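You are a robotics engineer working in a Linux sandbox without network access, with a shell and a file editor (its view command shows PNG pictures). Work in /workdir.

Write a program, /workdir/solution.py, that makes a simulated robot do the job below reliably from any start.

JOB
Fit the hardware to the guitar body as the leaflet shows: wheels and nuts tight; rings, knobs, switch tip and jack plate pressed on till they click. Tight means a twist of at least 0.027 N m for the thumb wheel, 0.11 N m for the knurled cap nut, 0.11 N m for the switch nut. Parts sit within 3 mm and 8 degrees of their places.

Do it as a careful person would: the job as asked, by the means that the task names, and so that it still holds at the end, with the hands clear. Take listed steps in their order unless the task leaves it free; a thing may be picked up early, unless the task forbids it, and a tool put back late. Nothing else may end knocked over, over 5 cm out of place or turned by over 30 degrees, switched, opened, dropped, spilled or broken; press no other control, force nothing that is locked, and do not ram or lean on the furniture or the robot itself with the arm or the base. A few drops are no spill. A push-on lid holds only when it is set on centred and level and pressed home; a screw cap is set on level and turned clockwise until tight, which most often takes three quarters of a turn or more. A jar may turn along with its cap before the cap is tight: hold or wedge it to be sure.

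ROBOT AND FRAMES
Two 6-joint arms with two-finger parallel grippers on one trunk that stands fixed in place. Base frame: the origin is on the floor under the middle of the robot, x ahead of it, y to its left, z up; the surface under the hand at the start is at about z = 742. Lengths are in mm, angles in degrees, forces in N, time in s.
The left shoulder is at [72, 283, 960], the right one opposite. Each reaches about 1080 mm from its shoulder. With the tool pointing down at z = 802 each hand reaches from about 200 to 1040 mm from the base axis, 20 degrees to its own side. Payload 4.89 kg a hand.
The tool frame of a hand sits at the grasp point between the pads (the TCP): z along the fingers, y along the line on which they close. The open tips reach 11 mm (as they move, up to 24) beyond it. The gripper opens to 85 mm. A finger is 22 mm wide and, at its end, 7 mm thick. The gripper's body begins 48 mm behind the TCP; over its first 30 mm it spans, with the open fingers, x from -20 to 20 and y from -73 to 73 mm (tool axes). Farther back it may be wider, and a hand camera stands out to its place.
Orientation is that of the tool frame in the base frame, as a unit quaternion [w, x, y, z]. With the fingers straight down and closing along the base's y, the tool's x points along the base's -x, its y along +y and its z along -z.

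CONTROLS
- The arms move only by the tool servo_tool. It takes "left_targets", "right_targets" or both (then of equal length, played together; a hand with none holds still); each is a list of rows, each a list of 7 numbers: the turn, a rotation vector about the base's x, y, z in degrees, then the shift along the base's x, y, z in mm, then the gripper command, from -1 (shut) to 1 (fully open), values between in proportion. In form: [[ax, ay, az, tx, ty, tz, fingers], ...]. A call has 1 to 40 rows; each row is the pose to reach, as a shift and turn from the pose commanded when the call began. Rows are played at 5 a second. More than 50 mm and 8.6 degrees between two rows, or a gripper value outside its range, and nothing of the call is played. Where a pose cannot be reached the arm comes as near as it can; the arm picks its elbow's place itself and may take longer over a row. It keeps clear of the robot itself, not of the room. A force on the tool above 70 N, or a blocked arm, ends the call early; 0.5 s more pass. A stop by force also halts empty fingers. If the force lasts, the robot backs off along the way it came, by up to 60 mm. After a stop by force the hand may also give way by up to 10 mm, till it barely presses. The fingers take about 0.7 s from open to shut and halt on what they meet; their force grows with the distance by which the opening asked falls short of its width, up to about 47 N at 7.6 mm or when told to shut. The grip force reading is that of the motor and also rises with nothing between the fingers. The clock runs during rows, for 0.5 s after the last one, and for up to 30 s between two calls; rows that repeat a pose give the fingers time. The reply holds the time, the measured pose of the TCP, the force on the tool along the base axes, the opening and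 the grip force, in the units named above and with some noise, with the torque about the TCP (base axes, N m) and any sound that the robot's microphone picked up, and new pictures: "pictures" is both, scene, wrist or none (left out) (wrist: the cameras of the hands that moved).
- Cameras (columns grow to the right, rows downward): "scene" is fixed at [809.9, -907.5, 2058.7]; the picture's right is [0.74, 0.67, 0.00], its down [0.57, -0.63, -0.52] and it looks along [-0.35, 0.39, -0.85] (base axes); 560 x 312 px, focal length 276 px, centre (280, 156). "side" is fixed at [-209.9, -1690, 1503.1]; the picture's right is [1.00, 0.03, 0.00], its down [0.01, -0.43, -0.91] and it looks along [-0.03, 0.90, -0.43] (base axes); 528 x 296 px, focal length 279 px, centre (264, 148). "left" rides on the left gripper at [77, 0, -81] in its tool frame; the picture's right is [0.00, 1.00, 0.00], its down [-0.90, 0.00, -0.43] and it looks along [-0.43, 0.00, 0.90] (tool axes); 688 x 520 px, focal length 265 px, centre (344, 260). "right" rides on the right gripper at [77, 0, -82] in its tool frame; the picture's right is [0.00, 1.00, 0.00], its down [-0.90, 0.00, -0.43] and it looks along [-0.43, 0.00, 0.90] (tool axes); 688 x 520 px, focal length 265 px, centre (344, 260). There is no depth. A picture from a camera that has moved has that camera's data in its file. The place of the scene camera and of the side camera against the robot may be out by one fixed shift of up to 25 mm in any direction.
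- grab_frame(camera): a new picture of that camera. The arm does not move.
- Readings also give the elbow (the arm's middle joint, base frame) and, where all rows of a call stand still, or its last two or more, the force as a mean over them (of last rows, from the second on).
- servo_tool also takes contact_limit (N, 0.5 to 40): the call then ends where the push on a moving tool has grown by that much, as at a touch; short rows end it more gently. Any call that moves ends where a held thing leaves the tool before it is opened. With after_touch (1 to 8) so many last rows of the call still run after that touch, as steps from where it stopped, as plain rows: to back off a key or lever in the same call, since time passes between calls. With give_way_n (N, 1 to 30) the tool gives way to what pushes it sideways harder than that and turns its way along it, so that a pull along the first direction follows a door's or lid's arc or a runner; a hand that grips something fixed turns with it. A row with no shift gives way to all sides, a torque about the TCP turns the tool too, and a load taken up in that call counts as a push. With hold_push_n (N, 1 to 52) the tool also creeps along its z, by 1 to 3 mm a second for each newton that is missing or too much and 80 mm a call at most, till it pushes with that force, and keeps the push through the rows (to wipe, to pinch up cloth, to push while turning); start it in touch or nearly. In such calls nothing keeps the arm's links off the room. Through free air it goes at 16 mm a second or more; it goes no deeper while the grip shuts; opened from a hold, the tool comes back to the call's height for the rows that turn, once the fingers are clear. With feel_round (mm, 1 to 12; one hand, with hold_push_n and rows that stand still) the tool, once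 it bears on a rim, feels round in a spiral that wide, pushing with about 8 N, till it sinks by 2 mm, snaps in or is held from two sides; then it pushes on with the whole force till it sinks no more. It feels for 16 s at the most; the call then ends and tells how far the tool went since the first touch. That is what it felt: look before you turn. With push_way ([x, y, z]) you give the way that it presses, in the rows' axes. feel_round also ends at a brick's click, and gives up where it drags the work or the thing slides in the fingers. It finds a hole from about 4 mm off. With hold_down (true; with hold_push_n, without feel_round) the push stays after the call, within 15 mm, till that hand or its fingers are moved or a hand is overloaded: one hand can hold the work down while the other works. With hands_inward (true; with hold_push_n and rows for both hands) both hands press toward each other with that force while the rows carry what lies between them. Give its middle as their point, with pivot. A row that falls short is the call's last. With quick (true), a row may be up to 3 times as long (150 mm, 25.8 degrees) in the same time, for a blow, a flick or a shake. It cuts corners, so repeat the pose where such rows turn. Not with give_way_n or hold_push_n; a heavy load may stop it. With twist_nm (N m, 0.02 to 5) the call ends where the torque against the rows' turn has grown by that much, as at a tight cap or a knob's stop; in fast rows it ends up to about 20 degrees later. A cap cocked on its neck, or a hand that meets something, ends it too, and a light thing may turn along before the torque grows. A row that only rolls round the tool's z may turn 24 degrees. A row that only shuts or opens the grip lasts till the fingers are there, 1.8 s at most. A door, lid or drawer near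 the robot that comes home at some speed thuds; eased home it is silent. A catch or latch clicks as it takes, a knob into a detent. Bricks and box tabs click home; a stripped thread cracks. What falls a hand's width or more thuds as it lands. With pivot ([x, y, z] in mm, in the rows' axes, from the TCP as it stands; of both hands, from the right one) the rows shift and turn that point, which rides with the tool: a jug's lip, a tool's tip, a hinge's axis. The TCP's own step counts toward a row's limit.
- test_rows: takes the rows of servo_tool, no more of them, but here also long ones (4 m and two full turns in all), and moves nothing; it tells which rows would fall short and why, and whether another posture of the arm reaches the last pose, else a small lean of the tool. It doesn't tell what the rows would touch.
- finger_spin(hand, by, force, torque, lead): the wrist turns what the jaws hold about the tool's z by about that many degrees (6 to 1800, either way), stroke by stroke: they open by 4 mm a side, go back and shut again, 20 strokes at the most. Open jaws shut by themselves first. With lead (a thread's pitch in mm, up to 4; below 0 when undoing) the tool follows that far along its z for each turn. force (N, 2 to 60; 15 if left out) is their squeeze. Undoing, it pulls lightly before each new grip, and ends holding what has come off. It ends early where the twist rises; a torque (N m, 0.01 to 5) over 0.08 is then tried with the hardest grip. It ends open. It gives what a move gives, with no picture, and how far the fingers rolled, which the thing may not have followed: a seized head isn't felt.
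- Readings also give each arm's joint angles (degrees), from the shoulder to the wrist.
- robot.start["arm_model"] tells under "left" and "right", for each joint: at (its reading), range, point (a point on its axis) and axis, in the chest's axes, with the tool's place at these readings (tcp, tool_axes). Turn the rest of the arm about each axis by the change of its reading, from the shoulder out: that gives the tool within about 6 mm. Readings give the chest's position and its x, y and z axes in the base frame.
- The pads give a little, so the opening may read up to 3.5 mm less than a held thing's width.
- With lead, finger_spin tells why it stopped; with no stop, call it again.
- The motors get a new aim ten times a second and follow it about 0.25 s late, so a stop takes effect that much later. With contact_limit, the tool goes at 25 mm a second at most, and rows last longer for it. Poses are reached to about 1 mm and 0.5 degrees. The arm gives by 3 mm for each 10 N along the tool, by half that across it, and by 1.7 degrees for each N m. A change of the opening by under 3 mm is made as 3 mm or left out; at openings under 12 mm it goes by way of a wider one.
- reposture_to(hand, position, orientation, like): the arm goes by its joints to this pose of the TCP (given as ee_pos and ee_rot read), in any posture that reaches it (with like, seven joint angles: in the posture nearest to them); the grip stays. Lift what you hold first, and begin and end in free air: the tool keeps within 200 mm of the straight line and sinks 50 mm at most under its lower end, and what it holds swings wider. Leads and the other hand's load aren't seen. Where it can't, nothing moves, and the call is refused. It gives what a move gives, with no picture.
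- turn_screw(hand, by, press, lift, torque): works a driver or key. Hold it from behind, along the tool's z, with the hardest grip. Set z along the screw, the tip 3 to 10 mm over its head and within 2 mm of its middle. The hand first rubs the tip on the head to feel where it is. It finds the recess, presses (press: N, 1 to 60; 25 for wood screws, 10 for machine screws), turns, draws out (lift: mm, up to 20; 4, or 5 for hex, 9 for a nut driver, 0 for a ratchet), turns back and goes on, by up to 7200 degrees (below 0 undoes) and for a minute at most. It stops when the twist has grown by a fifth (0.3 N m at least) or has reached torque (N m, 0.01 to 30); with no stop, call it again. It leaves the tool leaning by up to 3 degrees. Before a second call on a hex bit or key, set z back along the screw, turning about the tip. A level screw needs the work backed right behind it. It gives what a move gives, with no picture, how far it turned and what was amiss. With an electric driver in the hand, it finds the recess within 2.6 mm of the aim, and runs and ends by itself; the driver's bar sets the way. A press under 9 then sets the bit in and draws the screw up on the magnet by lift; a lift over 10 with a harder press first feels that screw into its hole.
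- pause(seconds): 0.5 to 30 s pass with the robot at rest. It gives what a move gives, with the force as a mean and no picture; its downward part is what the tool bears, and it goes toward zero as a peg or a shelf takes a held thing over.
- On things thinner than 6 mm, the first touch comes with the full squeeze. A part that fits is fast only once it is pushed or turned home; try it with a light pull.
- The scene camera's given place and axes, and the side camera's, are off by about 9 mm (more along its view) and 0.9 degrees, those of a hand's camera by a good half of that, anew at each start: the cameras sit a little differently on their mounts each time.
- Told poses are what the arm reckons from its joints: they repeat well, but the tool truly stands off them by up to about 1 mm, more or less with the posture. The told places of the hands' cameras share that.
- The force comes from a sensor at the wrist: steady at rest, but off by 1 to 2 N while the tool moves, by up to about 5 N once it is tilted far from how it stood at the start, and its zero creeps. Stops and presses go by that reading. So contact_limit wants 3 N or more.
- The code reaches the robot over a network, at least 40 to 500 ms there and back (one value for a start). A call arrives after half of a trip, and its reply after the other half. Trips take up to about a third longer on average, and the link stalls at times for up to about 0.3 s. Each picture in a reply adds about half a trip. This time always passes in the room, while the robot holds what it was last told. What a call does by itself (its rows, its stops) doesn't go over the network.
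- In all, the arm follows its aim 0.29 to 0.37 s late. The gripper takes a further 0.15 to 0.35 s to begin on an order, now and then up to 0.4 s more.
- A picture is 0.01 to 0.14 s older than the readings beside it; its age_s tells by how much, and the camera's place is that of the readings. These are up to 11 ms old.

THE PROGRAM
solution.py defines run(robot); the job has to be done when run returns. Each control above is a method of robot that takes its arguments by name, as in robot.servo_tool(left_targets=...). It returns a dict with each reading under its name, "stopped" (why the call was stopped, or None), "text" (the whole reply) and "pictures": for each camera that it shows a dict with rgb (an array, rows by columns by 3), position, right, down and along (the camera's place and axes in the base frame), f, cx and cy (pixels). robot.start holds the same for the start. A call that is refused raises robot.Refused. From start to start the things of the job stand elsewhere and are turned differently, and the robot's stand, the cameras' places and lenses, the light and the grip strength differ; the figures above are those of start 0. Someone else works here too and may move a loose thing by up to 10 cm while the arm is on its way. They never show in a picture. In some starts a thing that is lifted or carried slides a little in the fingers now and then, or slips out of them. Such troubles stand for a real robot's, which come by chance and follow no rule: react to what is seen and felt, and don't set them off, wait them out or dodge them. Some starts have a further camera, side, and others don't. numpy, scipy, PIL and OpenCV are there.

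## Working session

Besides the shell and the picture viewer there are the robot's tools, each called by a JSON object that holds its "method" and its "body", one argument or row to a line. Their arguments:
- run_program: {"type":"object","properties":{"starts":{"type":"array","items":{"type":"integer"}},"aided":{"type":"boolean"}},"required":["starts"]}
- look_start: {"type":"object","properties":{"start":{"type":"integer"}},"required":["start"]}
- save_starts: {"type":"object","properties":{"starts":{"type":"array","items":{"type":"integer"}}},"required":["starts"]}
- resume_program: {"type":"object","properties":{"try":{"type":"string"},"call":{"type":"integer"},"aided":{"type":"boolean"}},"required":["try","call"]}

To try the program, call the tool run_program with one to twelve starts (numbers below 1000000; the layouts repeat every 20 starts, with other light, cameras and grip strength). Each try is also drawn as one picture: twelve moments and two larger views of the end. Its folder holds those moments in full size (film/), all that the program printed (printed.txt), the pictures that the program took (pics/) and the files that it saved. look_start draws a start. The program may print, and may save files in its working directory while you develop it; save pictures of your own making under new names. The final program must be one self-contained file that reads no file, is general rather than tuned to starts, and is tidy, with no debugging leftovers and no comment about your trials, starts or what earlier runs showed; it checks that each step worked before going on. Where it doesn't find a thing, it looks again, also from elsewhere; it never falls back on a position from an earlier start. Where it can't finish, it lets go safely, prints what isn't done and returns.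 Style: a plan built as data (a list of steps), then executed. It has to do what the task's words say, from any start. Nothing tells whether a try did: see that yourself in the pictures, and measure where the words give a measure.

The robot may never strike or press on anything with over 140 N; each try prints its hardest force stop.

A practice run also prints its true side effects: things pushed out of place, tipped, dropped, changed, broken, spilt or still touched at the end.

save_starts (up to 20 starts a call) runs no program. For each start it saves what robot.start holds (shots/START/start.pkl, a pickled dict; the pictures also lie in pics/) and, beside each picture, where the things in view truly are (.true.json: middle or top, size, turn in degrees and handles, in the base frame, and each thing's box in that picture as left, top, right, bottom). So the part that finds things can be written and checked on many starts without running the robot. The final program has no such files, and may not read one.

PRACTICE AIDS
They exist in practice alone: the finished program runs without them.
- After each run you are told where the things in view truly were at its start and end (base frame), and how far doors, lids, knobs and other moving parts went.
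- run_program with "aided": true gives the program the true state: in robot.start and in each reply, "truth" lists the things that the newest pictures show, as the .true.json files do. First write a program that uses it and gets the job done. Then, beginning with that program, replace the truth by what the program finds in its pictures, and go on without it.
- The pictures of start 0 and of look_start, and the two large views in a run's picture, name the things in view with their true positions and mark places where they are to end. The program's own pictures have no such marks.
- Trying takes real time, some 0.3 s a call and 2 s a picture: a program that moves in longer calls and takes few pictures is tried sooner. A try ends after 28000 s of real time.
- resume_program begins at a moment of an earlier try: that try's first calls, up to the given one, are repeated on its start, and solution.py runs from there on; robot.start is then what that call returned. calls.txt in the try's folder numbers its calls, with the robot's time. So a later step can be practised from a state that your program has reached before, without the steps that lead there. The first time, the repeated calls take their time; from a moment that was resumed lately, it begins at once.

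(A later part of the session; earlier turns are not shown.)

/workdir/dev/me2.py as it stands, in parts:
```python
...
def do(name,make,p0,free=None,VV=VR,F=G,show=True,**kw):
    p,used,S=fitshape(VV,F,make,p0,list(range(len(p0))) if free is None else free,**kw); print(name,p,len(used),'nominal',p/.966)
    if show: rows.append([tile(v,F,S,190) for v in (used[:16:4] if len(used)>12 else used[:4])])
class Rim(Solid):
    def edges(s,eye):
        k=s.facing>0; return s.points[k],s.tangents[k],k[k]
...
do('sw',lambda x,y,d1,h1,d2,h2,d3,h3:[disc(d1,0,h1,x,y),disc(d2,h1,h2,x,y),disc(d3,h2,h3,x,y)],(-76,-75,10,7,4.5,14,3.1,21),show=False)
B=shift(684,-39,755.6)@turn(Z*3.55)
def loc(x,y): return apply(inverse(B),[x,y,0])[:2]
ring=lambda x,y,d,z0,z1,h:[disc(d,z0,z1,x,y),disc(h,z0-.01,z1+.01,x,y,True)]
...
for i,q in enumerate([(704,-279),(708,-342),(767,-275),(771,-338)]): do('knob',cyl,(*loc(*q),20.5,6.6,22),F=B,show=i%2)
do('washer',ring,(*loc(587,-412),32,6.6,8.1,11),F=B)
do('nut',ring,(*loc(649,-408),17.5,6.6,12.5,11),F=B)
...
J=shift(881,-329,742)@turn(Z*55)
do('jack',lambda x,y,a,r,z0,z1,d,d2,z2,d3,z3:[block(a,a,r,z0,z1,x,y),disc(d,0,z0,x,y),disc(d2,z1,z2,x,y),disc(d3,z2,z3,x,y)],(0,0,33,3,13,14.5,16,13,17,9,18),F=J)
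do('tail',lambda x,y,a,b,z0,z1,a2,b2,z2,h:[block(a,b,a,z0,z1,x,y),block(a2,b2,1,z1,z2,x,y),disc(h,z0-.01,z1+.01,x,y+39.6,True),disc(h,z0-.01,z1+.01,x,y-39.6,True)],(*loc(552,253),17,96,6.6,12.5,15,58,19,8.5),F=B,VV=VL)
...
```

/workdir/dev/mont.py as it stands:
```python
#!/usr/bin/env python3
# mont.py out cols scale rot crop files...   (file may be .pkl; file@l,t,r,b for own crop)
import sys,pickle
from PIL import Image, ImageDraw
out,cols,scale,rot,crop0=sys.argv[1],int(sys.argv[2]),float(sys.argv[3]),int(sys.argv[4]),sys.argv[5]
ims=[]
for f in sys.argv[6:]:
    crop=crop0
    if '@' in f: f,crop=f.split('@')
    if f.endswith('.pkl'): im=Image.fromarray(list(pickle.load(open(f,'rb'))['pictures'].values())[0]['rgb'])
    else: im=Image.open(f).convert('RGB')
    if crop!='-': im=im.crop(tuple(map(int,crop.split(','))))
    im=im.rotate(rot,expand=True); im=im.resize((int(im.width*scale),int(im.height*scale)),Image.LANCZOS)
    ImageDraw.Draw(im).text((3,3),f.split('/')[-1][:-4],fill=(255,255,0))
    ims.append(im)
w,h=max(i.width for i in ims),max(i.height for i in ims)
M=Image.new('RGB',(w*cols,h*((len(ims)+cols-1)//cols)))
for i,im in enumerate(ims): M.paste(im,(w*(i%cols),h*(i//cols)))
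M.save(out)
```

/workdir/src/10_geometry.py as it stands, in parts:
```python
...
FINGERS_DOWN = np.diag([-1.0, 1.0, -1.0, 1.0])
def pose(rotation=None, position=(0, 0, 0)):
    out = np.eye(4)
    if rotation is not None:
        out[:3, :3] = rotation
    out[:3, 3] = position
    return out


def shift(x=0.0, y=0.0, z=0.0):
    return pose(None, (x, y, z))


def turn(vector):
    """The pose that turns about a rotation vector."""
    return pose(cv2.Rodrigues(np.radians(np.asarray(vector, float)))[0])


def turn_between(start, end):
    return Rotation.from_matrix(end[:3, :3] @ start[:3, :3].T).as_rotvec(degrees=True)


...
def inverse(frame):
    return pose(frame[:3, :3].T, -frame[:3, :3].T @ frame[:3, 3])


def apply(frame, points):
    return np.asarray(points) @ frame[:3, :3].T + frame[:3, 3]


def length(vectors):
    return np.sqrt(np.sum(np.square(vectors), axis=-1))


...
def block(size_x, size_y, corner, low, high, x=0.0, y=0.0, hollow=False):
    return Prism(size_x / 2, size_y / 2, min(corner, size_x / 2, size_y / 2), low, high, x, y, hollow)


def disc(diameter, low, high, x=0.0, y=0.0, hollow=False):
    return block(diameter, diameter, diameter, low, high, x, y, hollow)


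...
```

View /tmp/a.png

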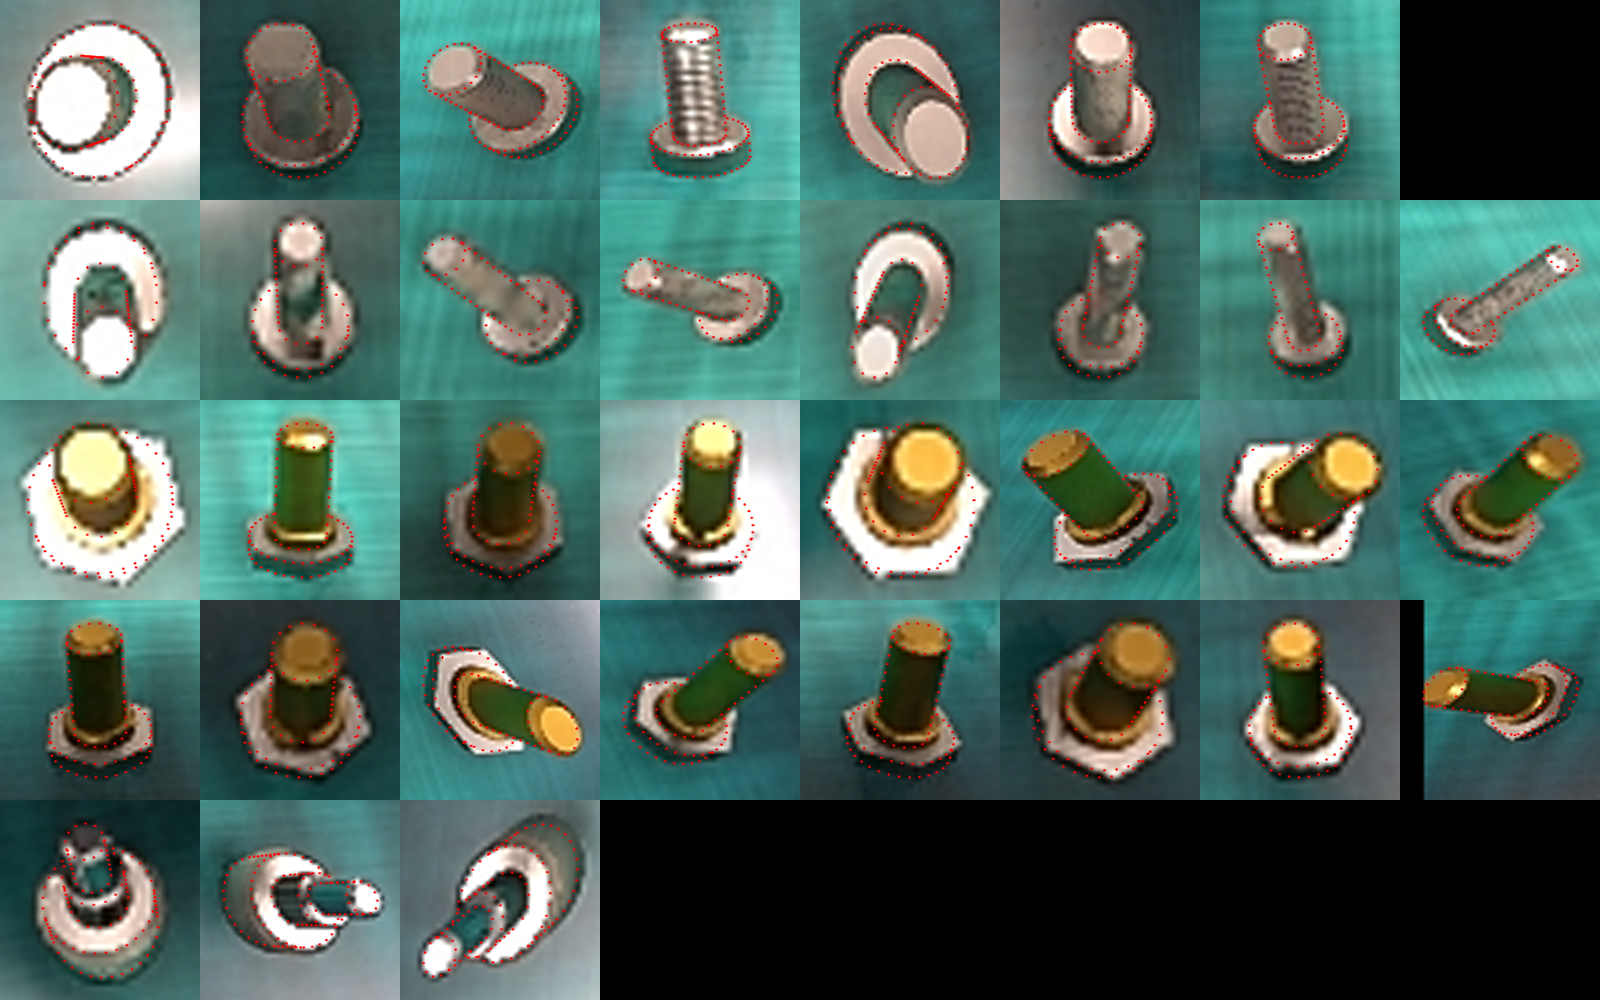

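```bash
cd /workdir/dev; python3 - <<'E'
s=open('me2.py').read()
a=s.index("class Rim"); b=s.index("B=shift")
s=s[:a]+s[b:]
s=s.replace("do('washer',ring,(*loc(587,-412),32,6.6,8.1,11),F=B)","do('washer',lambda x,y,d,z,h:ring(x,y,d,z-1.5,z,h),(*loc(587,-412),32,8.5,11),F=B)").replace("p/.966","p/.965").replace("B=shift(684,-39,755.6)@turn(Z*3.55)","B=shift(684,-39,755.9)@turn(Z*3.58)").replace("print(name,p,len(used)","print(name,len(used)")
s=s.replace("do('jack',lambda x,y,a,r,z0,z1,d,d2,z2,d3,z3:[block(a,a,r,z0,z1,x,y),disc(d,0,z0,x,y)","do('jack',lambda x,y,a,r,z0,z1,d,d2,z2,d3,z3:[block(a,a,r,min(z0,z1-.5),z1,x,y),disc(d,0,z0,x,y)")
open('me2.py','w').write(s)
E
time python3 me2.py
```

```text
wheel 9 nominal [-125.1  -249.91   16.08    7.06   11.95    4.36]
wheel 11 nominal [-125.   -314.92   16.14    7.03   11.81    4.31]
cap 13 nominal [ -60.01 -249.86   14.74    7.06   20.72]
cap 16 nominal [ -59.98 -314.92   14.7     6.96   20.61]
knob 13 nominal [   4.99 -249.85   21.25    7.22   21.41]
knob 17 nominal [   5.09 -314.89   21.24    7.21   21.28]
knob 10 nominal [  69.93 -249.83   21.21    7.12   21.4 ]
knob 15 nominal [  69.96 -314.92   21.25    7.1    21.34]
washer 7 nominal [-124.93 -380.09   33.58    8.52   12.51]
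nut 11 nominal [ -59.96 -380.03   18.24    6.92   12.71   12.34]
tip 15 nominal [   5.1  -379.99    9.32    6.89   19.59    7.59   21.83]
holder 12 nominal [  69.99 -379.97   25.65    0.18   15.83   17.77]
jack 8 nominal [-0.19  0.36 33.54  3.87 16.36 16.16 13.57 12.94 18.59  8.31 18.57]
tail 3 nominal [-117.38  309.77   17.21   98.97    7.07   13.68   13.81   59.49   19.13    8.66]
bridge 4 nominal [-65.35 309.49  10.88  85.43   6.8   14.78   3.27  61.15  18.43   4.87]
wring 4 nominal [  6.53 372.67  49.64  90.01   4.98   7.4   11.88  39.87  71.77   3.26]
nring 4 nominal [ 75.33 372.82  29.79  89.74   5.28   7.65  12.15  19.62  71.54   9.61]
nring 2 nominal [135.34 372.61  29.46  89.85   4.9    7.64  11.85  19.52  71.5    9.35]
white 3 nominal [ 0.34 -0.04 17.84 69.4   1.24 26.76  7.88]
black 3 nominal [ 0.71 -0.04 17.07 69.34  1.28 26.83  7.35]
real	0m8.783s
user	0m8.599s
sys	0m0.376s
```

View /tmp/a.png

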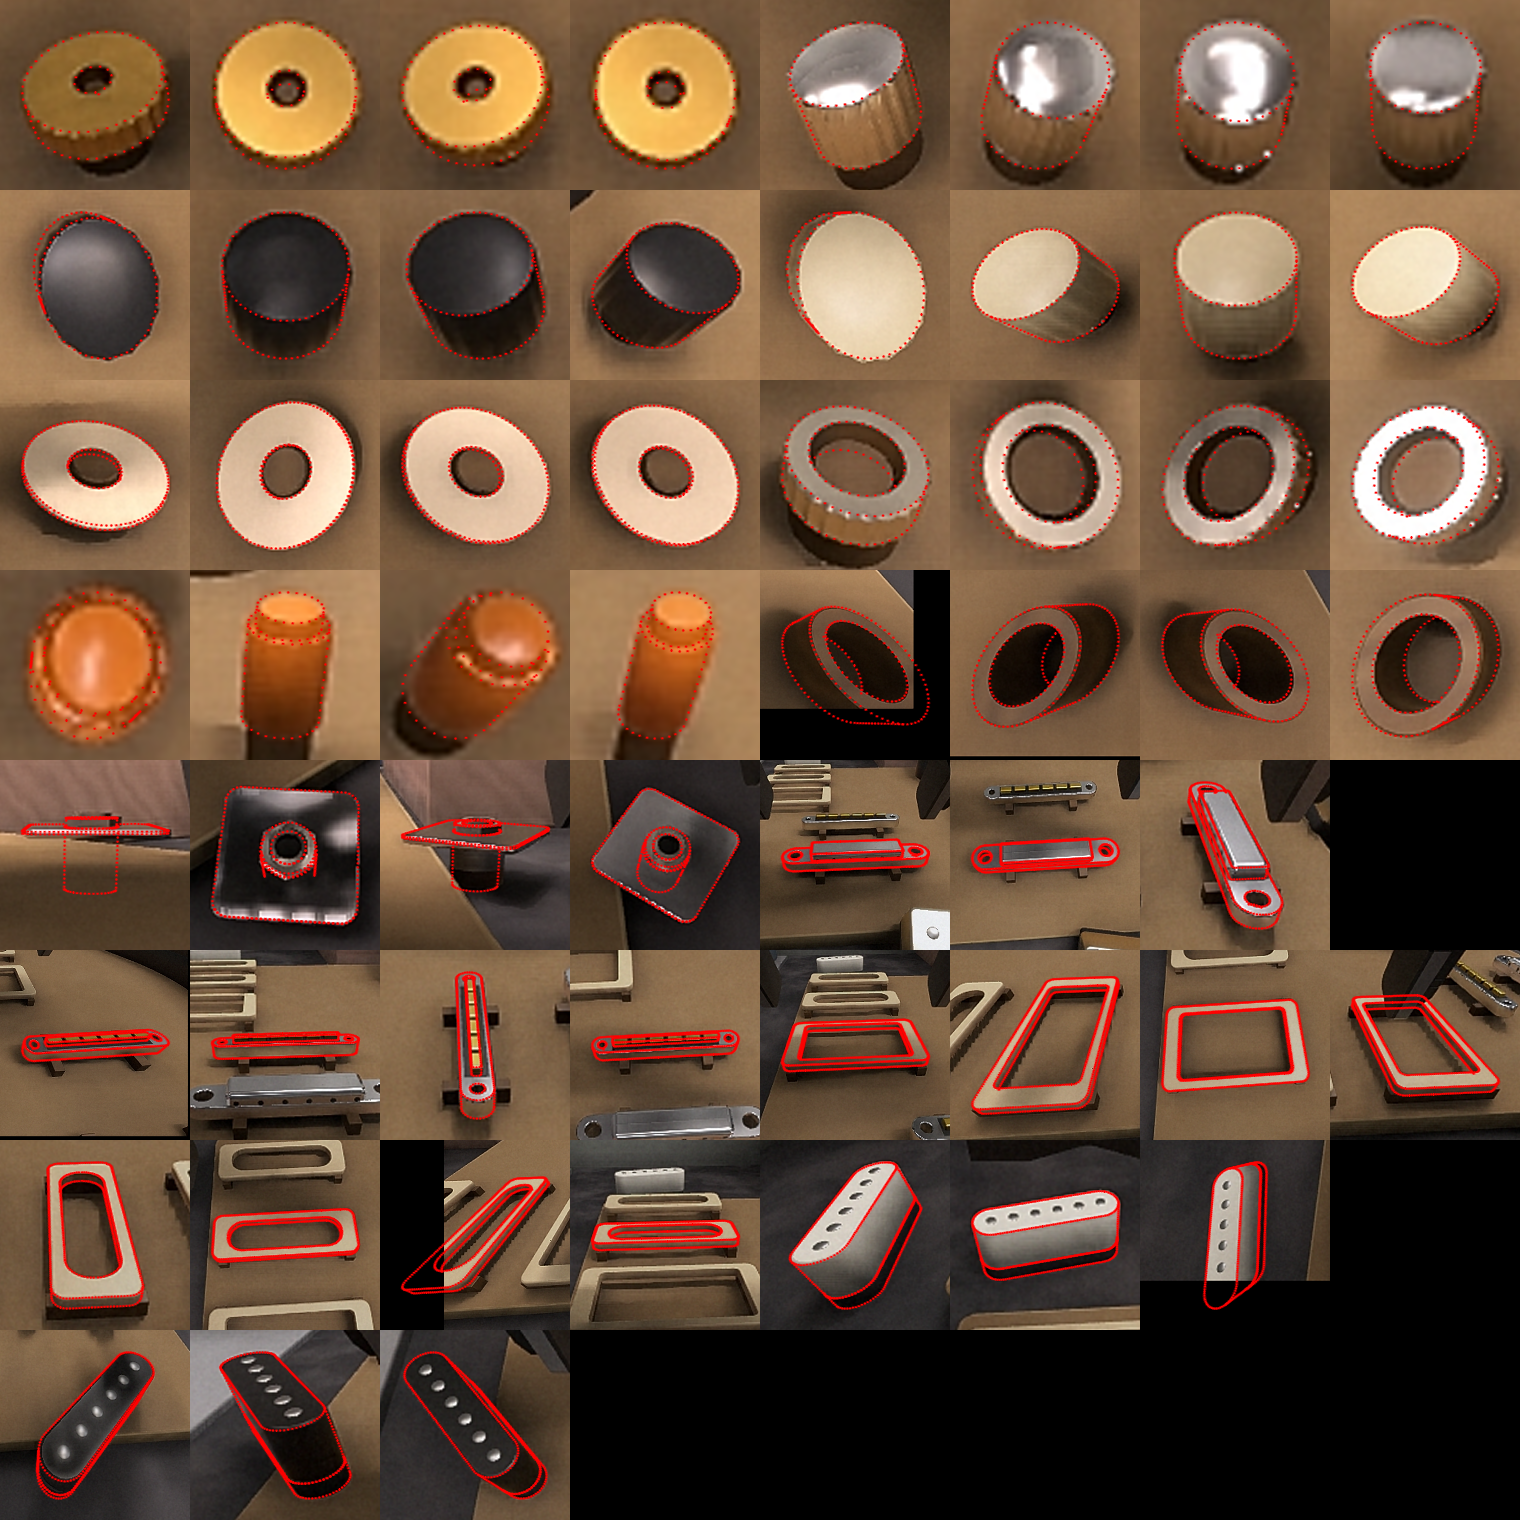

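```bash
cd /workdir; cat > dev/base1.py <<'E'
import pickle,time
np.set_printoptions(precision=2,suppress=True,linewidth=160)
S0=.965
G=shift(684,-43,796.4)@turn(Z*3.55)@shift(.42,-.05,0)
B=shift(684,-39,755.9)@turn(Z*3.58)
def at(F,x,y,z=0): return F@shift(x*S0,y*S0,z*S0)
def tipz(w): return 24-57.15+np.sqrt(57.15**2-(w/2-4)**2)
class Arm:
    def __init__(s,robot,side):
        s.r=robot; s.side=side; s.take(robot.start); s.g=min(1,s.w/42.5-1) if s.gf<3 else -1
    def take(s,o):
        q=o[s.side+'_ee_rot']; s.T=pose(Rotation.from_quat([*q[1:],q[0]]).as_matrix(),o[s.side+'_ee_pos']); s.o=o
        s.F=np.array(o[s.side+'_force']); s.M=np.array(o[s.side+'_moment']); s.w=o[s.side+'_gripper_width']; s.gf=o[s.side+'_grip_force']; return o
    def say(s,tag,F=None):
        T=s.T if F is None else inverse(F)@s.T
        extra=[l for l in s.o['text'].split('\n') if not l.startswith(('left_','right_','chest','time_s','left joints','right joints','truth'))]
        print(f"{s.o['time_s']:.1f}",tag,'p',T[:3,3],'r',turn_between(FINGERS_DOWN,T),'F',s.F,'M',s.M,'w',s.w,'gf',s.gf,'|',' '.join(extra))
    def rows(s,rows,**kw):
        return s.take(s.r.servo_tool(**{s.side+'_targets':[[float(x) for x in r] for r in rows]},**kw))
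    def go(s,T=None,w=None,step=45,astep=8,hold=0,**kw):
        T=s.T if T is None else T
        if w is not None: s.g=float(np.clip(w/42.5-1,-1,1))
        d=T[:3,3]-s.T[:3,3]; rv=turn_between(s.T,T)
        n=max(1,int(np.ceil(max(length(d)/step,length(rv)/astep))))
        return s.rows([[*(rv*min(k,n)/n),*(d*min(k,n)/n),s.g] for k in range(1,n+1+hold)],**kw)
    def fine(s,T,**kw):
        s.go(T,hold=1,**kw)
        for i in range(3):
            if length(T[:3,3]-s.T[:3,3])<.25: break
            s.go(T,hold=1)
    def by(s,d,n=1,hold=0,**kw):
        return s.rows([[0,0,0,*(np.array(d)*min(k,n)/n),s.g] for k in range(1,n+1+hold)],**kw)
    def grip(s,w):
        s.g=float(np.clip(w/42.5-1,-1,1)); return s.by([0,0,0],1,2)
    def pic(s,name):
        o=s.r.grab_frame(camera=s.side); o['width']=s.w
        pickle.dump(o,open(name+'.pkl','wb'))
        return o
    def over(s,T,z=880,**kw):
        if s.T[2,3]<z-1: s.go(shift(z=z-s.T[2,3])@s.T,step=25)
        s.go(shift(z=z-T[2,3])@T,**kw)
    def truth(s,name,keys,F=G):
        for t in s.pic(name).get('truth',[]):
            if any(k in t['name'] for k in keys): print('   T',t['name'],apply(inverse(F),t['centre'])/S0,t['yaw'],t['tilt'],t['foot_top_z'])
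def tool(P,tip,w,yaw=0):
    return P@shift(z=tip+tipz(w))@turn(Z*yaw)@FINGERS_DOWN
E
cat > dev/e4.py <<'E'
def run(robot):
    L=Arm(robot,'left'); R=Arm(robot,'right')
    L.go(shift(450,480,1000)@FINGERS_DOWN)
    P=at(B,-120,-190)
    for w in (85,70,55,40,25,15,0):
        R.go(tool(P,6,w,90),w=w,hold=4); R.pic(f'w{w:02d}')
        R.by([0,0,-14],14,contact_limit=4); R.say(f'touch {w}',P)
        R.by([0,0,0],3); R.say(f'  rest',P)
        if w in(85,25): R.by([0,0,-5],3,3); R.say(f'  5 more',P)
        R.by([0,0,25],2)
    P=at(B,-125,-250,7)
    R.over(tool(P,0,16),w=30)
    R.fine(tool(P,-.5,16)); R.say('at wheel',P)
    R.grip(0); R.say('shut',P); R.pic('a')
    R.by([0,0,20],4); R.say('lift',P); R.pic('b')
    Q=at(G,-37,95,0)
    R.over(tool(Q,0,16))
    R.fine(tool(Q,20,16)); R.say('over post',Q); R.pic('c')
    R.by([0,0,-20],20,contact_limit=4); R.say('down',Q); R.truth('d',['wheel'])
    for i in range(3):
        R.take(robot.finger_spin(hand='right',by=1800,force=15,torque=0.04,lead=1.0)); R.say('spin',Q); R.truth(f'e{i}',['wheel'])
        if R.o['stopped']: break
E
cat src/10_geometry.py dev/base1.py dev/e4.py > solution.py
```

```text
(no output)
```

{"method": "run_program", "body": {
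  "starts": [0],
  "aided": true
}}

```text
start 0: the program ran to its end; ended at 163 s after 59 calls; force stops 0; side effects: none; picture: runs/006_start0/film.png
truly, at the start (base frame, mm): white pickup middle [871.0, 343.0, 755.0], turned 14.0 degrees; black pickup middle [569.0, 362.0, 769.0], turned -46.0 degrees; wide silver pickup middle [482.0, 201.0, 762.0], turned -6.0 degrees; guitar bridge middle [602.0, 256.0, 768.0], turned 4.0 degrees; tailpiece middle [552.0, 253.0, 769.0], turned 4.0 degrees; switch washer middle [587.0, -412.0, 763.0], turned -86.0 degrees; narrow pickup ring middle [792.0, 328.0, 765.0], turned 4.0 degrees; narrow pickup ring middle [734.0, 325.0, 765.0], turned 4.0 degrees; wide pickup ring middle [668.0, 321.0, 765.0], turned 4.0 degrees; thumb wheel middle [579.0, -287.0, 765.0], turned -86.0 degrees; knurled cap nut middle [641.0, -283.0, 770.0], turned -86.0 degrees; thumb wheel middle [583.0, -350.0, 765.0], turned -86.0 degrees; knurled cap nut middle [645.0, -346.0, 770.0], turned -86.0 degrees; black knob middle [704.0, -279.0, 770.0], turned -86.0 degrees; black knob middle [708.0, -342.0, 770.0], turned -86.0 degrees; cream knob middle [767.0, -275.0, 770.0], turned -86.0 degrees
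truly, at the end (base frame, mm): white pickup middle [871.0, 343.0, 755.0], turned 14.0 degrees; black pickup middle [569.0, 362.0, 769.0], turned -46.0 degrees; wide silver pickup middle [482.0, 201.0, 762.0], turned -6.0 degrees; guitar bridge middle [602.0, 256.0, 768.0], turned 4.0 degrees; tailpiece middle [552.0, 253.0, 769.0], turned 4.0 degrees; narrow pickup ring middle [792.0, 328.0, 765.0], turned 4.0 degrees; narrow pickup ring middle [734.0, 325.0, 765.0], turned 4.0 degrees; wide pickup ring middle [668.0, 321.0, 765.0], turned 4.0 degrees; thumb wheel middle [643.0, 46.0, 801.0], turned 59.0 degrees; jack plate middle [881.0, -329.0, 751.0], turned 55.0 degrees; guitar body middle [684.0, -43.0, 787.0], turned -86.0 degrees; large work board middle [684.0, -39.0, 757.0], turned -86.0 degrees; folded red t-shirt middle [414.0, 576.0, 771.0], turned -85.0 degrees; folded red t-shirt middle [431.0, 583.0, 751.0], turned -88.0 degrees; body hardware leaflet middle [937.0, -23.0, 938.0], turned -86.0 degrees
 on the row's line, as far along as the tool got
34.6   rest p [ 0.13  0.11 22.  ] r [-0.   -0.13 89.98] F [0.1 0.1 0.6] M [-0.03  0.02  0.01] w 40.5 gf 0.1 | 
40.8 touch 25 p [-0.16  0.23 23.5 ] r [-0.   -0.13 89.98] F [0.1 0.  0.7] M [0.02 0.03 0.  ] w 25.2 gf 0.0 | stopped in row 9 (right hand): the force on the tool changed by as much as was asked; the commanded pose now lies on the row's line, as far along as the tool got
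42.3   rest p [-0.16  0.23 23.6 ] r [-0.   -0.13 89.98] F [0.1 0.  0.4] M [0.01 0.03 0.01] w 25.2 gf 0.0 | 
44.4   5 more p [ 0.14  0.21 23.5 ] r [ 0.    0.   89.98] F [-2.7 -0.5 13.1] M [-0.05  0.18 -0.01] w 25.6 gf 1.6 | 
50.3 touch 15 p [ 0.51 -0.21 24.2 ] r [-0.   -0.13 89.98] F [0.  0.2 0.3] M [-0.03  0.01  0.  ] w 15.3 gf 0.1 | stopped in row 8 (right hand): the force on the tool changed by as much as was asked; the commanded pose now lies on the row's line, as far along as the tool got
51.8   rest p [ 0.51 -0.21 24.2 ] r [-0.   -0.13 89.98] F [-0.5  0.2  0.2] M [-0.03 -0.05  0.  ] w 15.3 gf 0.1 | 
58.1 touch 0 p [-0.17  0.13 23.8 ] r [ 0.14  0.38 89.98] F [-0.2 -0.2  0.6] M [ 0.03 -0.05 -0.01] w 0.0 gf 33.8 | stopped in row 10 (right hand): the force on the tool changed by as much as was asked; the commanded pose now lies on the row's line, as far along as the tool got
59.6   rest p [-0.17  0.13 23.8 ] r [ 0.14  0.38 89.98] F [ 0.3 -0.2  0.3] M [ 0.02  0.04 -0.01] w 0.0 gf 34.8 | 
71.7 at wheel p [ 0.46  0.48 23.05] r [-0.23 -0.11 -0.37] F [-0.2 -0.3 -0.1] M [ 0.05 -0.03  0.  ] w 30.0 gf 0.1 | 
73.8 shut p [ 0.44  0.28 23.05] r [-0.23 -0.11 -0.37] F [-0.2 -0.1  0.3] M [ 0.02 -0.03  0.01] w 16.4 gf 47.0 | 
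75.8 lift p [ 0.45  0.38 42.75] r [-0.23  0.01 -0.37] F [ 0.2  0.1 -0.7] M [-0.01  0.03 -0.02] w 16.4 gf 46.6 | 
85.3 over post p [-0.21 -0.05 44.3 ] r [ 0.34 -0.01  0.12] F [-0.5  0.5 -0.2] M [-0.08 -0.07  0.  ] w 16.4 gf 46.6 | 
89.9 down p [ 0.09 -0.07 27.9 ] r [-0.1   0.46  0.12] F [-1.3 -0.6  0.2] M [-0.15 -0.04  0.  ] w 16.4 gf 46.6 | stopped in row 17 (right hand): the force on the tool changed by as much as was asked; the commanded pose now lies on the row's line, as far along as the tool got
   T thumb wheel [-37.13  94.73   6.84] -86.0 0 [801.0, 806.0]
162.2 spin p [-0.64 -0.53 27.1 ] r [ 0.71  0.67 14.51] F [-0.4 -0.1 -0.1] M [ 0.02 -0.05  0.  ] w 24.8 gf 0.0 | fingers rolled: 927.0 strokes: 8 stopped: the twist at the wrist rose to the torque asked for
   T thumb wheel [-37.13  94.73   4.77] 59.0 0 [799.0, 804.0]
```

```bash
cd /workdir; head -9 runs/006_start0/printed.txt | cut -c1-150; cd runs/006_start0; ../../dev/mont.py /tmp/a.png 3 0.85 0 - w85.pkl w55.pkl w40.pkl w00.pkl c.pkl e0.pkl
```

```text
8.5 touch 85 p [ 0.41 -0.3  10.5 ] r [ 0.12 -0.13 89.98] F [0.3 0.1 1.2] M [-0.01  0.06  0.  ] w 85.3 gf 0.1 | stopped in row 8 (right hand): the forc
10.0   rest p [ 0.41 -0.3  10.5 ] r [ 0.12 -0.13 89.98] F [0.1 0.1 0.6] M [-0.01  0.04  0.  ] w 85.3 gf 0.0 | 
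12.1   5 more p [ 0.51 -0.21 10.4 ] r [ 0.    0.   89.98] F [-3.1 -0.1 13.1] M [-0.09  0.11 -0.01] w 85.5 gf 1.4 | 
18.2 touch 70 p [-0.34  0.65 15.8 ] r [-0.   -0.13 89.98] F [-0.2  0.2  0.8] M [-0.05 -0.04  0.  ] w 70.4 gf 0.0 | stopped in row 9 (right hand): the 
19.8   rest p [-0.34  0.65 15.8 ] r [-0.   -0.13 89.98] F [-0.3  0.   0. ] M [-0.02 -0.03  0.  ] w 70.4 gf 0.0 | 
25.6 touch 55 p [ 0.43 -0.   19.7 ] r [-0.   -0.13 89.98] F [0.  0.1 0.8] M [-0.02  0.01  0.01] w 55.2 gf 0.3 | stopped in row 8 (right hand): the for
27.1   rest p [ 0.53 -0.01 19.7 ] r [-0.   -0.13 89.98] F [0.  0.1 0. ] M [-0.03  0.    0.01] w 55.2 gf 0.1 | 
33.1 touch 40 p [ 0.13  0.11 22.  ] r [ 0.12 -0.13 89.98] F [0.2 0.1 1.1] M [-0.02  0.02  0.01] w 40.5 gf 0.1 | stopped in row 9 (right hand): the for
34.6   rest p [ 0.13  0.11 22.  ] r [-0.   -0.13 89.98] F [0.1 0.1 0.6] M [-0.03  0.02  0.01] w 40.5 gf 0.1 | 
```

View /tmp/a.png

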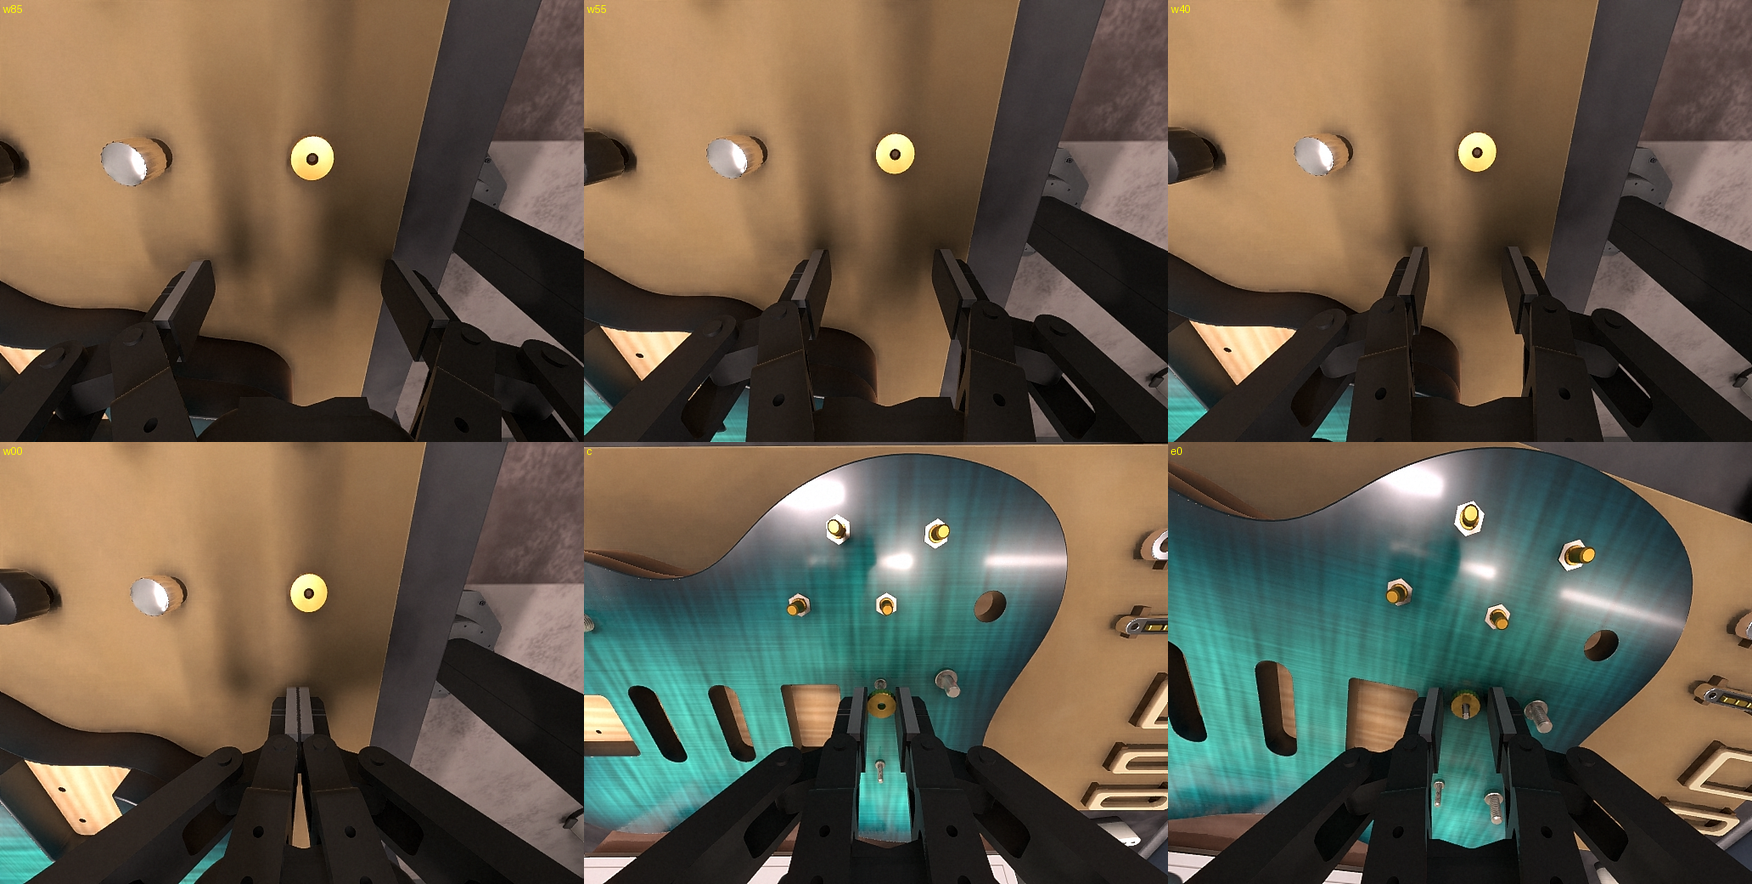

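```bash
cd /workdir; sed -i 's|def tipz(w).*|def tipz(w): return 24.1-57.15+np.sqrt(57.15**2-(w/2-5.3)**2)|' dev/base1.py
sed -i "s/' '.join(extra))/' '.join(extra).replace('the force on the tool changed by as much as was asked; the commanded pose now lies on the row\\\\'s line, as far along as the tool got','TOUCH'))/" dev/base1.py
cat > dev/e5.py <<'E'
def put(A,name,P,w,tip,Q,h0,h1,yaw=0,yaw2=0,key=None):
    A.over(tool(P,tip,w,yaw),w=w+16)
    A.fine(tool(P,tip,w,yaw)); A.grip(0); A.say(name+' shut',P@shift(z=tip+tipz(w)))
    A.by([0,0,20],4)
    A.over(tool(Q,0,w,yaw2))
    Q2=Q@shift(z=tip+tipz(w))
    A.fine(tool(Q,h0+tip+3,w,yaw2)); A.say('  over',Q2); A.pic(name+'_over')
    n=int(h0-h1+7)
    A.by([0,0,-n],n,contact_limit=4); A.say('  down',Q2)
    return Q2
def off(A,name,w,key):
    A.grip(w+7); A.by([0,0,25],3); A.truth(name+'_done',[key])
def press(A,Q2,fs=(10,20,30,45)):
    for f in fs:
        A.by([0,0,0],6,hold_push_n=f); A.say(f'  push {f}',Q2)
        if 'click' in A.o['text']: print(A.o.keys()); break
def run(robot):
    L=Arm(robot,'left'); R=Arm(robot,'right')
    R.go(shift(450,-400,950)@FINGERS_DOWN,hold=2)
    for d in [(0,0,0),(.3,0,0),(.3,0,0),(.3,0,0),(-.3,0,0),(-.3,0,0),(-.3,0,0),(0,.3,0),(0,.3,0),(0,-.3,0),(0,-.3,0),(0,0,-5),(0,0,-5),(0,0,5),(0,0,5)]:
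        p=R.T; R.by(d,1,1); print(d,R.T[:3,3]-p[:3,3],turn_between(p,R.T))
    put(L,'tail',at(B,-117.4,310,7),17,1,at(G,0,137),17.5,3.4,-90,0); off(L,'tail',17,'tailp')
    L.over(shift(500,400,880)@FINGERS_DOWN)
    Q2=put(R,'wheel',at(B,-125,-315,7),16,0,at(G,37,95),16,2)
    R.take(robot.finger_spin(hand='right',by=1800,force=20,torque=0.05,lead=.8)); R.say('spin',Q2); print({k:v for k,v in R.o.items() if not k.startswith(('left','right','chest','text','truth'))})
    R.take(robot.finger_spin(hand='right',by=180,force=20,torque=0.05,lead=.8)); R.say('spin',Q2); off(R,'wheel',17,'wheel')
    R.over(shift(550,-300,880)@FINGERS_DOWN)
    put(L,'bridge',at(B,-65.4,310,7),12,1,at(G,0,95),16,6.7,-90,0); off(L,'bridge',12,'bridge')
    put(L,'black',shift(569.5,361.5,755.9)@turn(Z*-46),17,20,at(G,0,-12),0,-19,90,0); off(L,'black',17,'black pick')
    put(L,'white',shift(871.3,343,742.4)@turn(Z*14),17,20,at(G,0,-66),0,-19,-90,0); off(L,'white',17,'white pick')
    Q2=put(L,'ring',at(B,75.3,372.6,7),29,1,at(G,0,-12),9,0,-90,0); press(L,Q2); off(L,'ring',29,'narrow')
    L.over(shift(500,400,880)@FINGERS_DOWN)
    Q2=put(R,'cap',at(B,-60,-250,7),14,7,at(G,-41,137),17.5,9)
    R.take(robot.finger_spin(hand='right',by=1800,force=20,torque=0.16,lead=1)); R.say('spin',Q2); off(R,'cap',15,'cap nut')
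    Q2=put(R,'jack',shift(880.6,-329,742.4)@turn(Z*55),32.5,12.5,at(G,-86,157),0,-14,-90,0); press(R,Q2); off(R,'jack',33,'jack')
    Q2=put(R,'washer',at(B,-125,-380,7),32,-1.5,at(G,-79,-78),22,0); off(R,'washer',33,'washer')
    Q2=put(R,'nut',at(B,-60,-380,7),17.5,1.3,at(G,-79,-78),22,1.5)
    R.take(robot.finger_spin(hand='right',by=1800,force=20,torque=0.16,lead=1)); R.say('spin',Q2); off(R,'nut',18,'switch nut')
    Q2=put(R,'tip',at(B,5,-380,7),9,3,at(G,-79,-78),22,12); press(R,Q2); off(R,'tip',10,'tip')
    Q2=put(R,'knob',at(B,5,-250,7),20.5,3,at(G,-88,98),14,2); press(R,Q2); off(R,'knob',20.5,'black knob')
E
cat src/10_geometry.py dev/base1.py dev/e5.py > solution.py; tail -3 runs/006_start0/calls.txt; sed -i 's/^    R.go(shift(450,-400,950)/    R.by([0,0,60],4); R.go(shift(450,-400,950)/' solution.py
```

```text
57 90.1 s grab_frame
58 162.2 s finger_spin
59 162.4 s grab_frame
```

{"method": "resume_program", "body": {
  "try": "006_start0",
  "call": 58,
  "aided": true
}}

```text
start 0: the program ran to its end; ended at 768 s after 261 calls; force stops 0; side effects: none; picture: runs/007_start0/film.png
truly, at the start (base frame, mm): white pickup middle [871.0, 343.0, 755.0], turned 14.0 degrees; black pickup middle [569.0, 362.0, 769.0], turned -46.0 degrees; wide silver pickup middle [482.0, 201.0, 762.0], turned -6.0 degrees; guitar bridge middle [602.0, 256.0, 768.0], turned 4.0 degrees; tailpiece middle [552.0, 253.0, 769.0], turned 4.0 degrees; switch washer middle [587.0, -412.0, 763.0], turned -86.0 degrees; narrow pickup ring middle [792.0, 328.0, 765.0], turned 4.0 degrees; narrow pickup ring middle [734.0, 325.0, 765.0], turned 4.0 degrees; wide pickup ring middle [668.0, 321.0, 765.0], turned 4.0 degrees; thumb wheel middle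 [579.0, -287.0, 765.0], turned -86.0 degrees; knurled cap nut middle [641.0, -283.0, 770.0], turned -86.0 degrees; thumb wheel middle [583.0, -350.0, 765.0], turned -86.0 degrees; knurled cap nut middle [645.0, -346.0, 770.0], turned -86.0 degrees; black knob middle [704.0, -279.0, 770.0], turned -86.0 degrees; black knob middle [708.0, -342.0, 770.0], turned -86.0 degrees; cream knob middle [767.0, -275.0, 770.0], turned -86.0 degrees
truly, at the end (base frame, mm): white pickup middle [688.0, -107.0, 794.0], turned 93.0 degrees; black pickup middle [685.0, -55.0, 794.0], turned -86.0 degrees; wide silver pickup middle [482.0, 201.0, 761.0], turned -5.0 degrees; guitar bridge middle [646.0, 155.0, 761.0], turned -113.0 degrees; tailpiece middle [676.0, 89.0, 806.0], turned 93.0 degrees; switch washer middle [613.0, -123.0, 797.0], turned -87.0 degrees; narrow pickup ring middle [792.0, 328.0, 765.0], turned 4.0 degrees; narrow pickup ring middle [685.0, -55.0, 799.0], turned 94.0 degrees; wide pickup ring middle [668.0, 321.0, 765.0], turned 4.0 degrees; thumb wheel middle [643.0, 46.0, 801.0], turned 59.0 degrees; thumb wheel middle [714.0, 51.0, 803.0], turned 143.0 degrees; black knob middle [594.0, 46.0, 808.0], turned -104.0 degrees; cream knob middle [767.0, -275.0, 770.0], turned -86.0 degrees; switch nut middle [613.0, -123.0, 804.0], turned -45.0 degrees; jack plate middle [912.0, -381.0, 751.0], turned 33.0 degrees; guitar body middle [684.0, -44.0, 787.0], turned -86.0 degrees
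05 0.  ] w 32.8 gf 46.4 | stopped in row 27 (right hand): TOUCH
   T switch washer [-78.94 -77.1    0.62] -86.0 0 [796.0, 798.0]
607.5 nut shut p [ 0.57 -0.34  0.15] r [ 0.    0.   -0.14] F [ 0.2 -0.8 -0.1] M [ 0.12  0.05 -0.01] w 18.3 gf 47.3 | 
618.2   over p [-0.1  -0.02 24.6 ] r [-0.01 -0.34 -0.23] F [ 0.  -0.7  0. ] M [0.09 0.02 0.  ] w 18.3 gf 47.0 | 
623.0   down p [-0.02 -0.43  7.8 ] r [ 0.1  -0.35 -0.11] F [-1.  -0.4  0.6] M [0.15 0.08 0.01] w 18.3 gf 46.6 | stopped in row 19 (right hand): TOUCH
687.9 spin p [-0.24 -0.72  5.7 ] r [  -0.59    0.02 -139.65] F [ 0.3 -0.8 -0.3] M [ 0.12  0.06 -0.02] w 28.0 gf 0.0 | fingers rolled: 1040.0 strokes: 7
   T switch nut [-79.   -78.13   7.88] -45.0 0 [801.0, 807.0]
704.3 tip shut p [ 0.48 -0.05 -0.15] r [ 0.12  0.11 -0.14] F [ 0.  -0.9  0.1] M [0.15 0.02 0.  ] w 9.7 gf 46.2 | 
714.9   over p [-0.71 -0.19 24.51] r [-0.35 -0.33 -0.11] F [ 0.4 -0.5 -0.1] M [0.08 0.06 0.01] w 9.7 gf 46.9 | 
717.5   down p [-0.   -0.13 19.61] r [-0.35 -0.22 -0.11] F [ 1.1 -1.3 -1.6] M [ 0.13 -0.02  0.01] w 9.7 gf 46.9 | stopped in row 8 (right hand): TOUCH
719.6   push 10 p [-0.11 -0.32 14.41] r [-0.35 -0.33 -0.11] F [-1.7 -1.8  8.9] M [0.07 0.07 0.  ] w 9.7 gf 46.6 | heard: snap
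721.7   push 20 p [-0.11 -0.32 14.31] r [-0.35 -0.33 -0.11] F [-4.6 -2.9 19.8] M [0.04 0.15 0.  ] w 9.7 gf 47.0 | 
723.8   push 30 p [-0.11 -0.32 14.31] r [-0.24 -0.45 -0.11] F [-7.6 -4.5 31.3] M [ 0.05  0.21 -0.01] w 9.7 gf 46.9 | 
725.9   push 45 p [ 1.06 -0.7   7.31] r [-0.02 -0.69 -0.11] F [-5.8 -5.1 41.7] M [0.01 0.2  0.01] w 9.7 gf 47.0 | 
741.4 knob shut p [-0.51 -0.49 -0.24] r [ 0.11 -0.12  0.43] F [ 0.3 -0.8  0. ] M [0.13 0.06 0.  ] w 21.1 gf 46.6 | 
752.3   over p [ 0.28 -0.12 17.21] r [0.01 0.46 0.35] F [ 0.3 -0.6 -0.1] M [ 0.11  0.06 -0.01] w 20.0 gf 47.1 | 
754.6   down p [-0.23 -0.29 13.21] r [0.02 0.57 0.35] F [ 0.2 -0.7  0.2] M [0.11 0.06 0.01] w 20.0 gf 46.9 | stopped in row 7 (right hand): TOUCH
756.8   push 10 p [-0.52 -0.07  4.21] r [-0.1   0.46  0.35] F [-5.2 -5.2 11.2] M [0.07 0.13 0.  ] w 20.0 gf 46.7 | 
758.8   push 20 p [-0.93 -0.35  3.11] r [-0.1   0.46  0.23] F [-7.2 -7.1 20.8] M [ 0.01  0.25 -0.03] w 20.0 gf 47.0 | heard: snap
760.9   push 30 p [-0.93 -0.25  3.01] r [-0.22  0.35  0.35] F [-10.   -9.   30.7] M [-0.02  0.23 -0.02] w 20.0 gf 47.4 | 
763.0   push 45 p [ 0.86 -0.46 -2.99] r [0.   0.   0.35] F [-10.   -7.3  43.8] M [-0.24  0.21 -0.15] w 20.0 gf 46.6 | 
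   T black knob [-87.81  97.88  12.02] -104.0 0 [800.0, 815.0]
```

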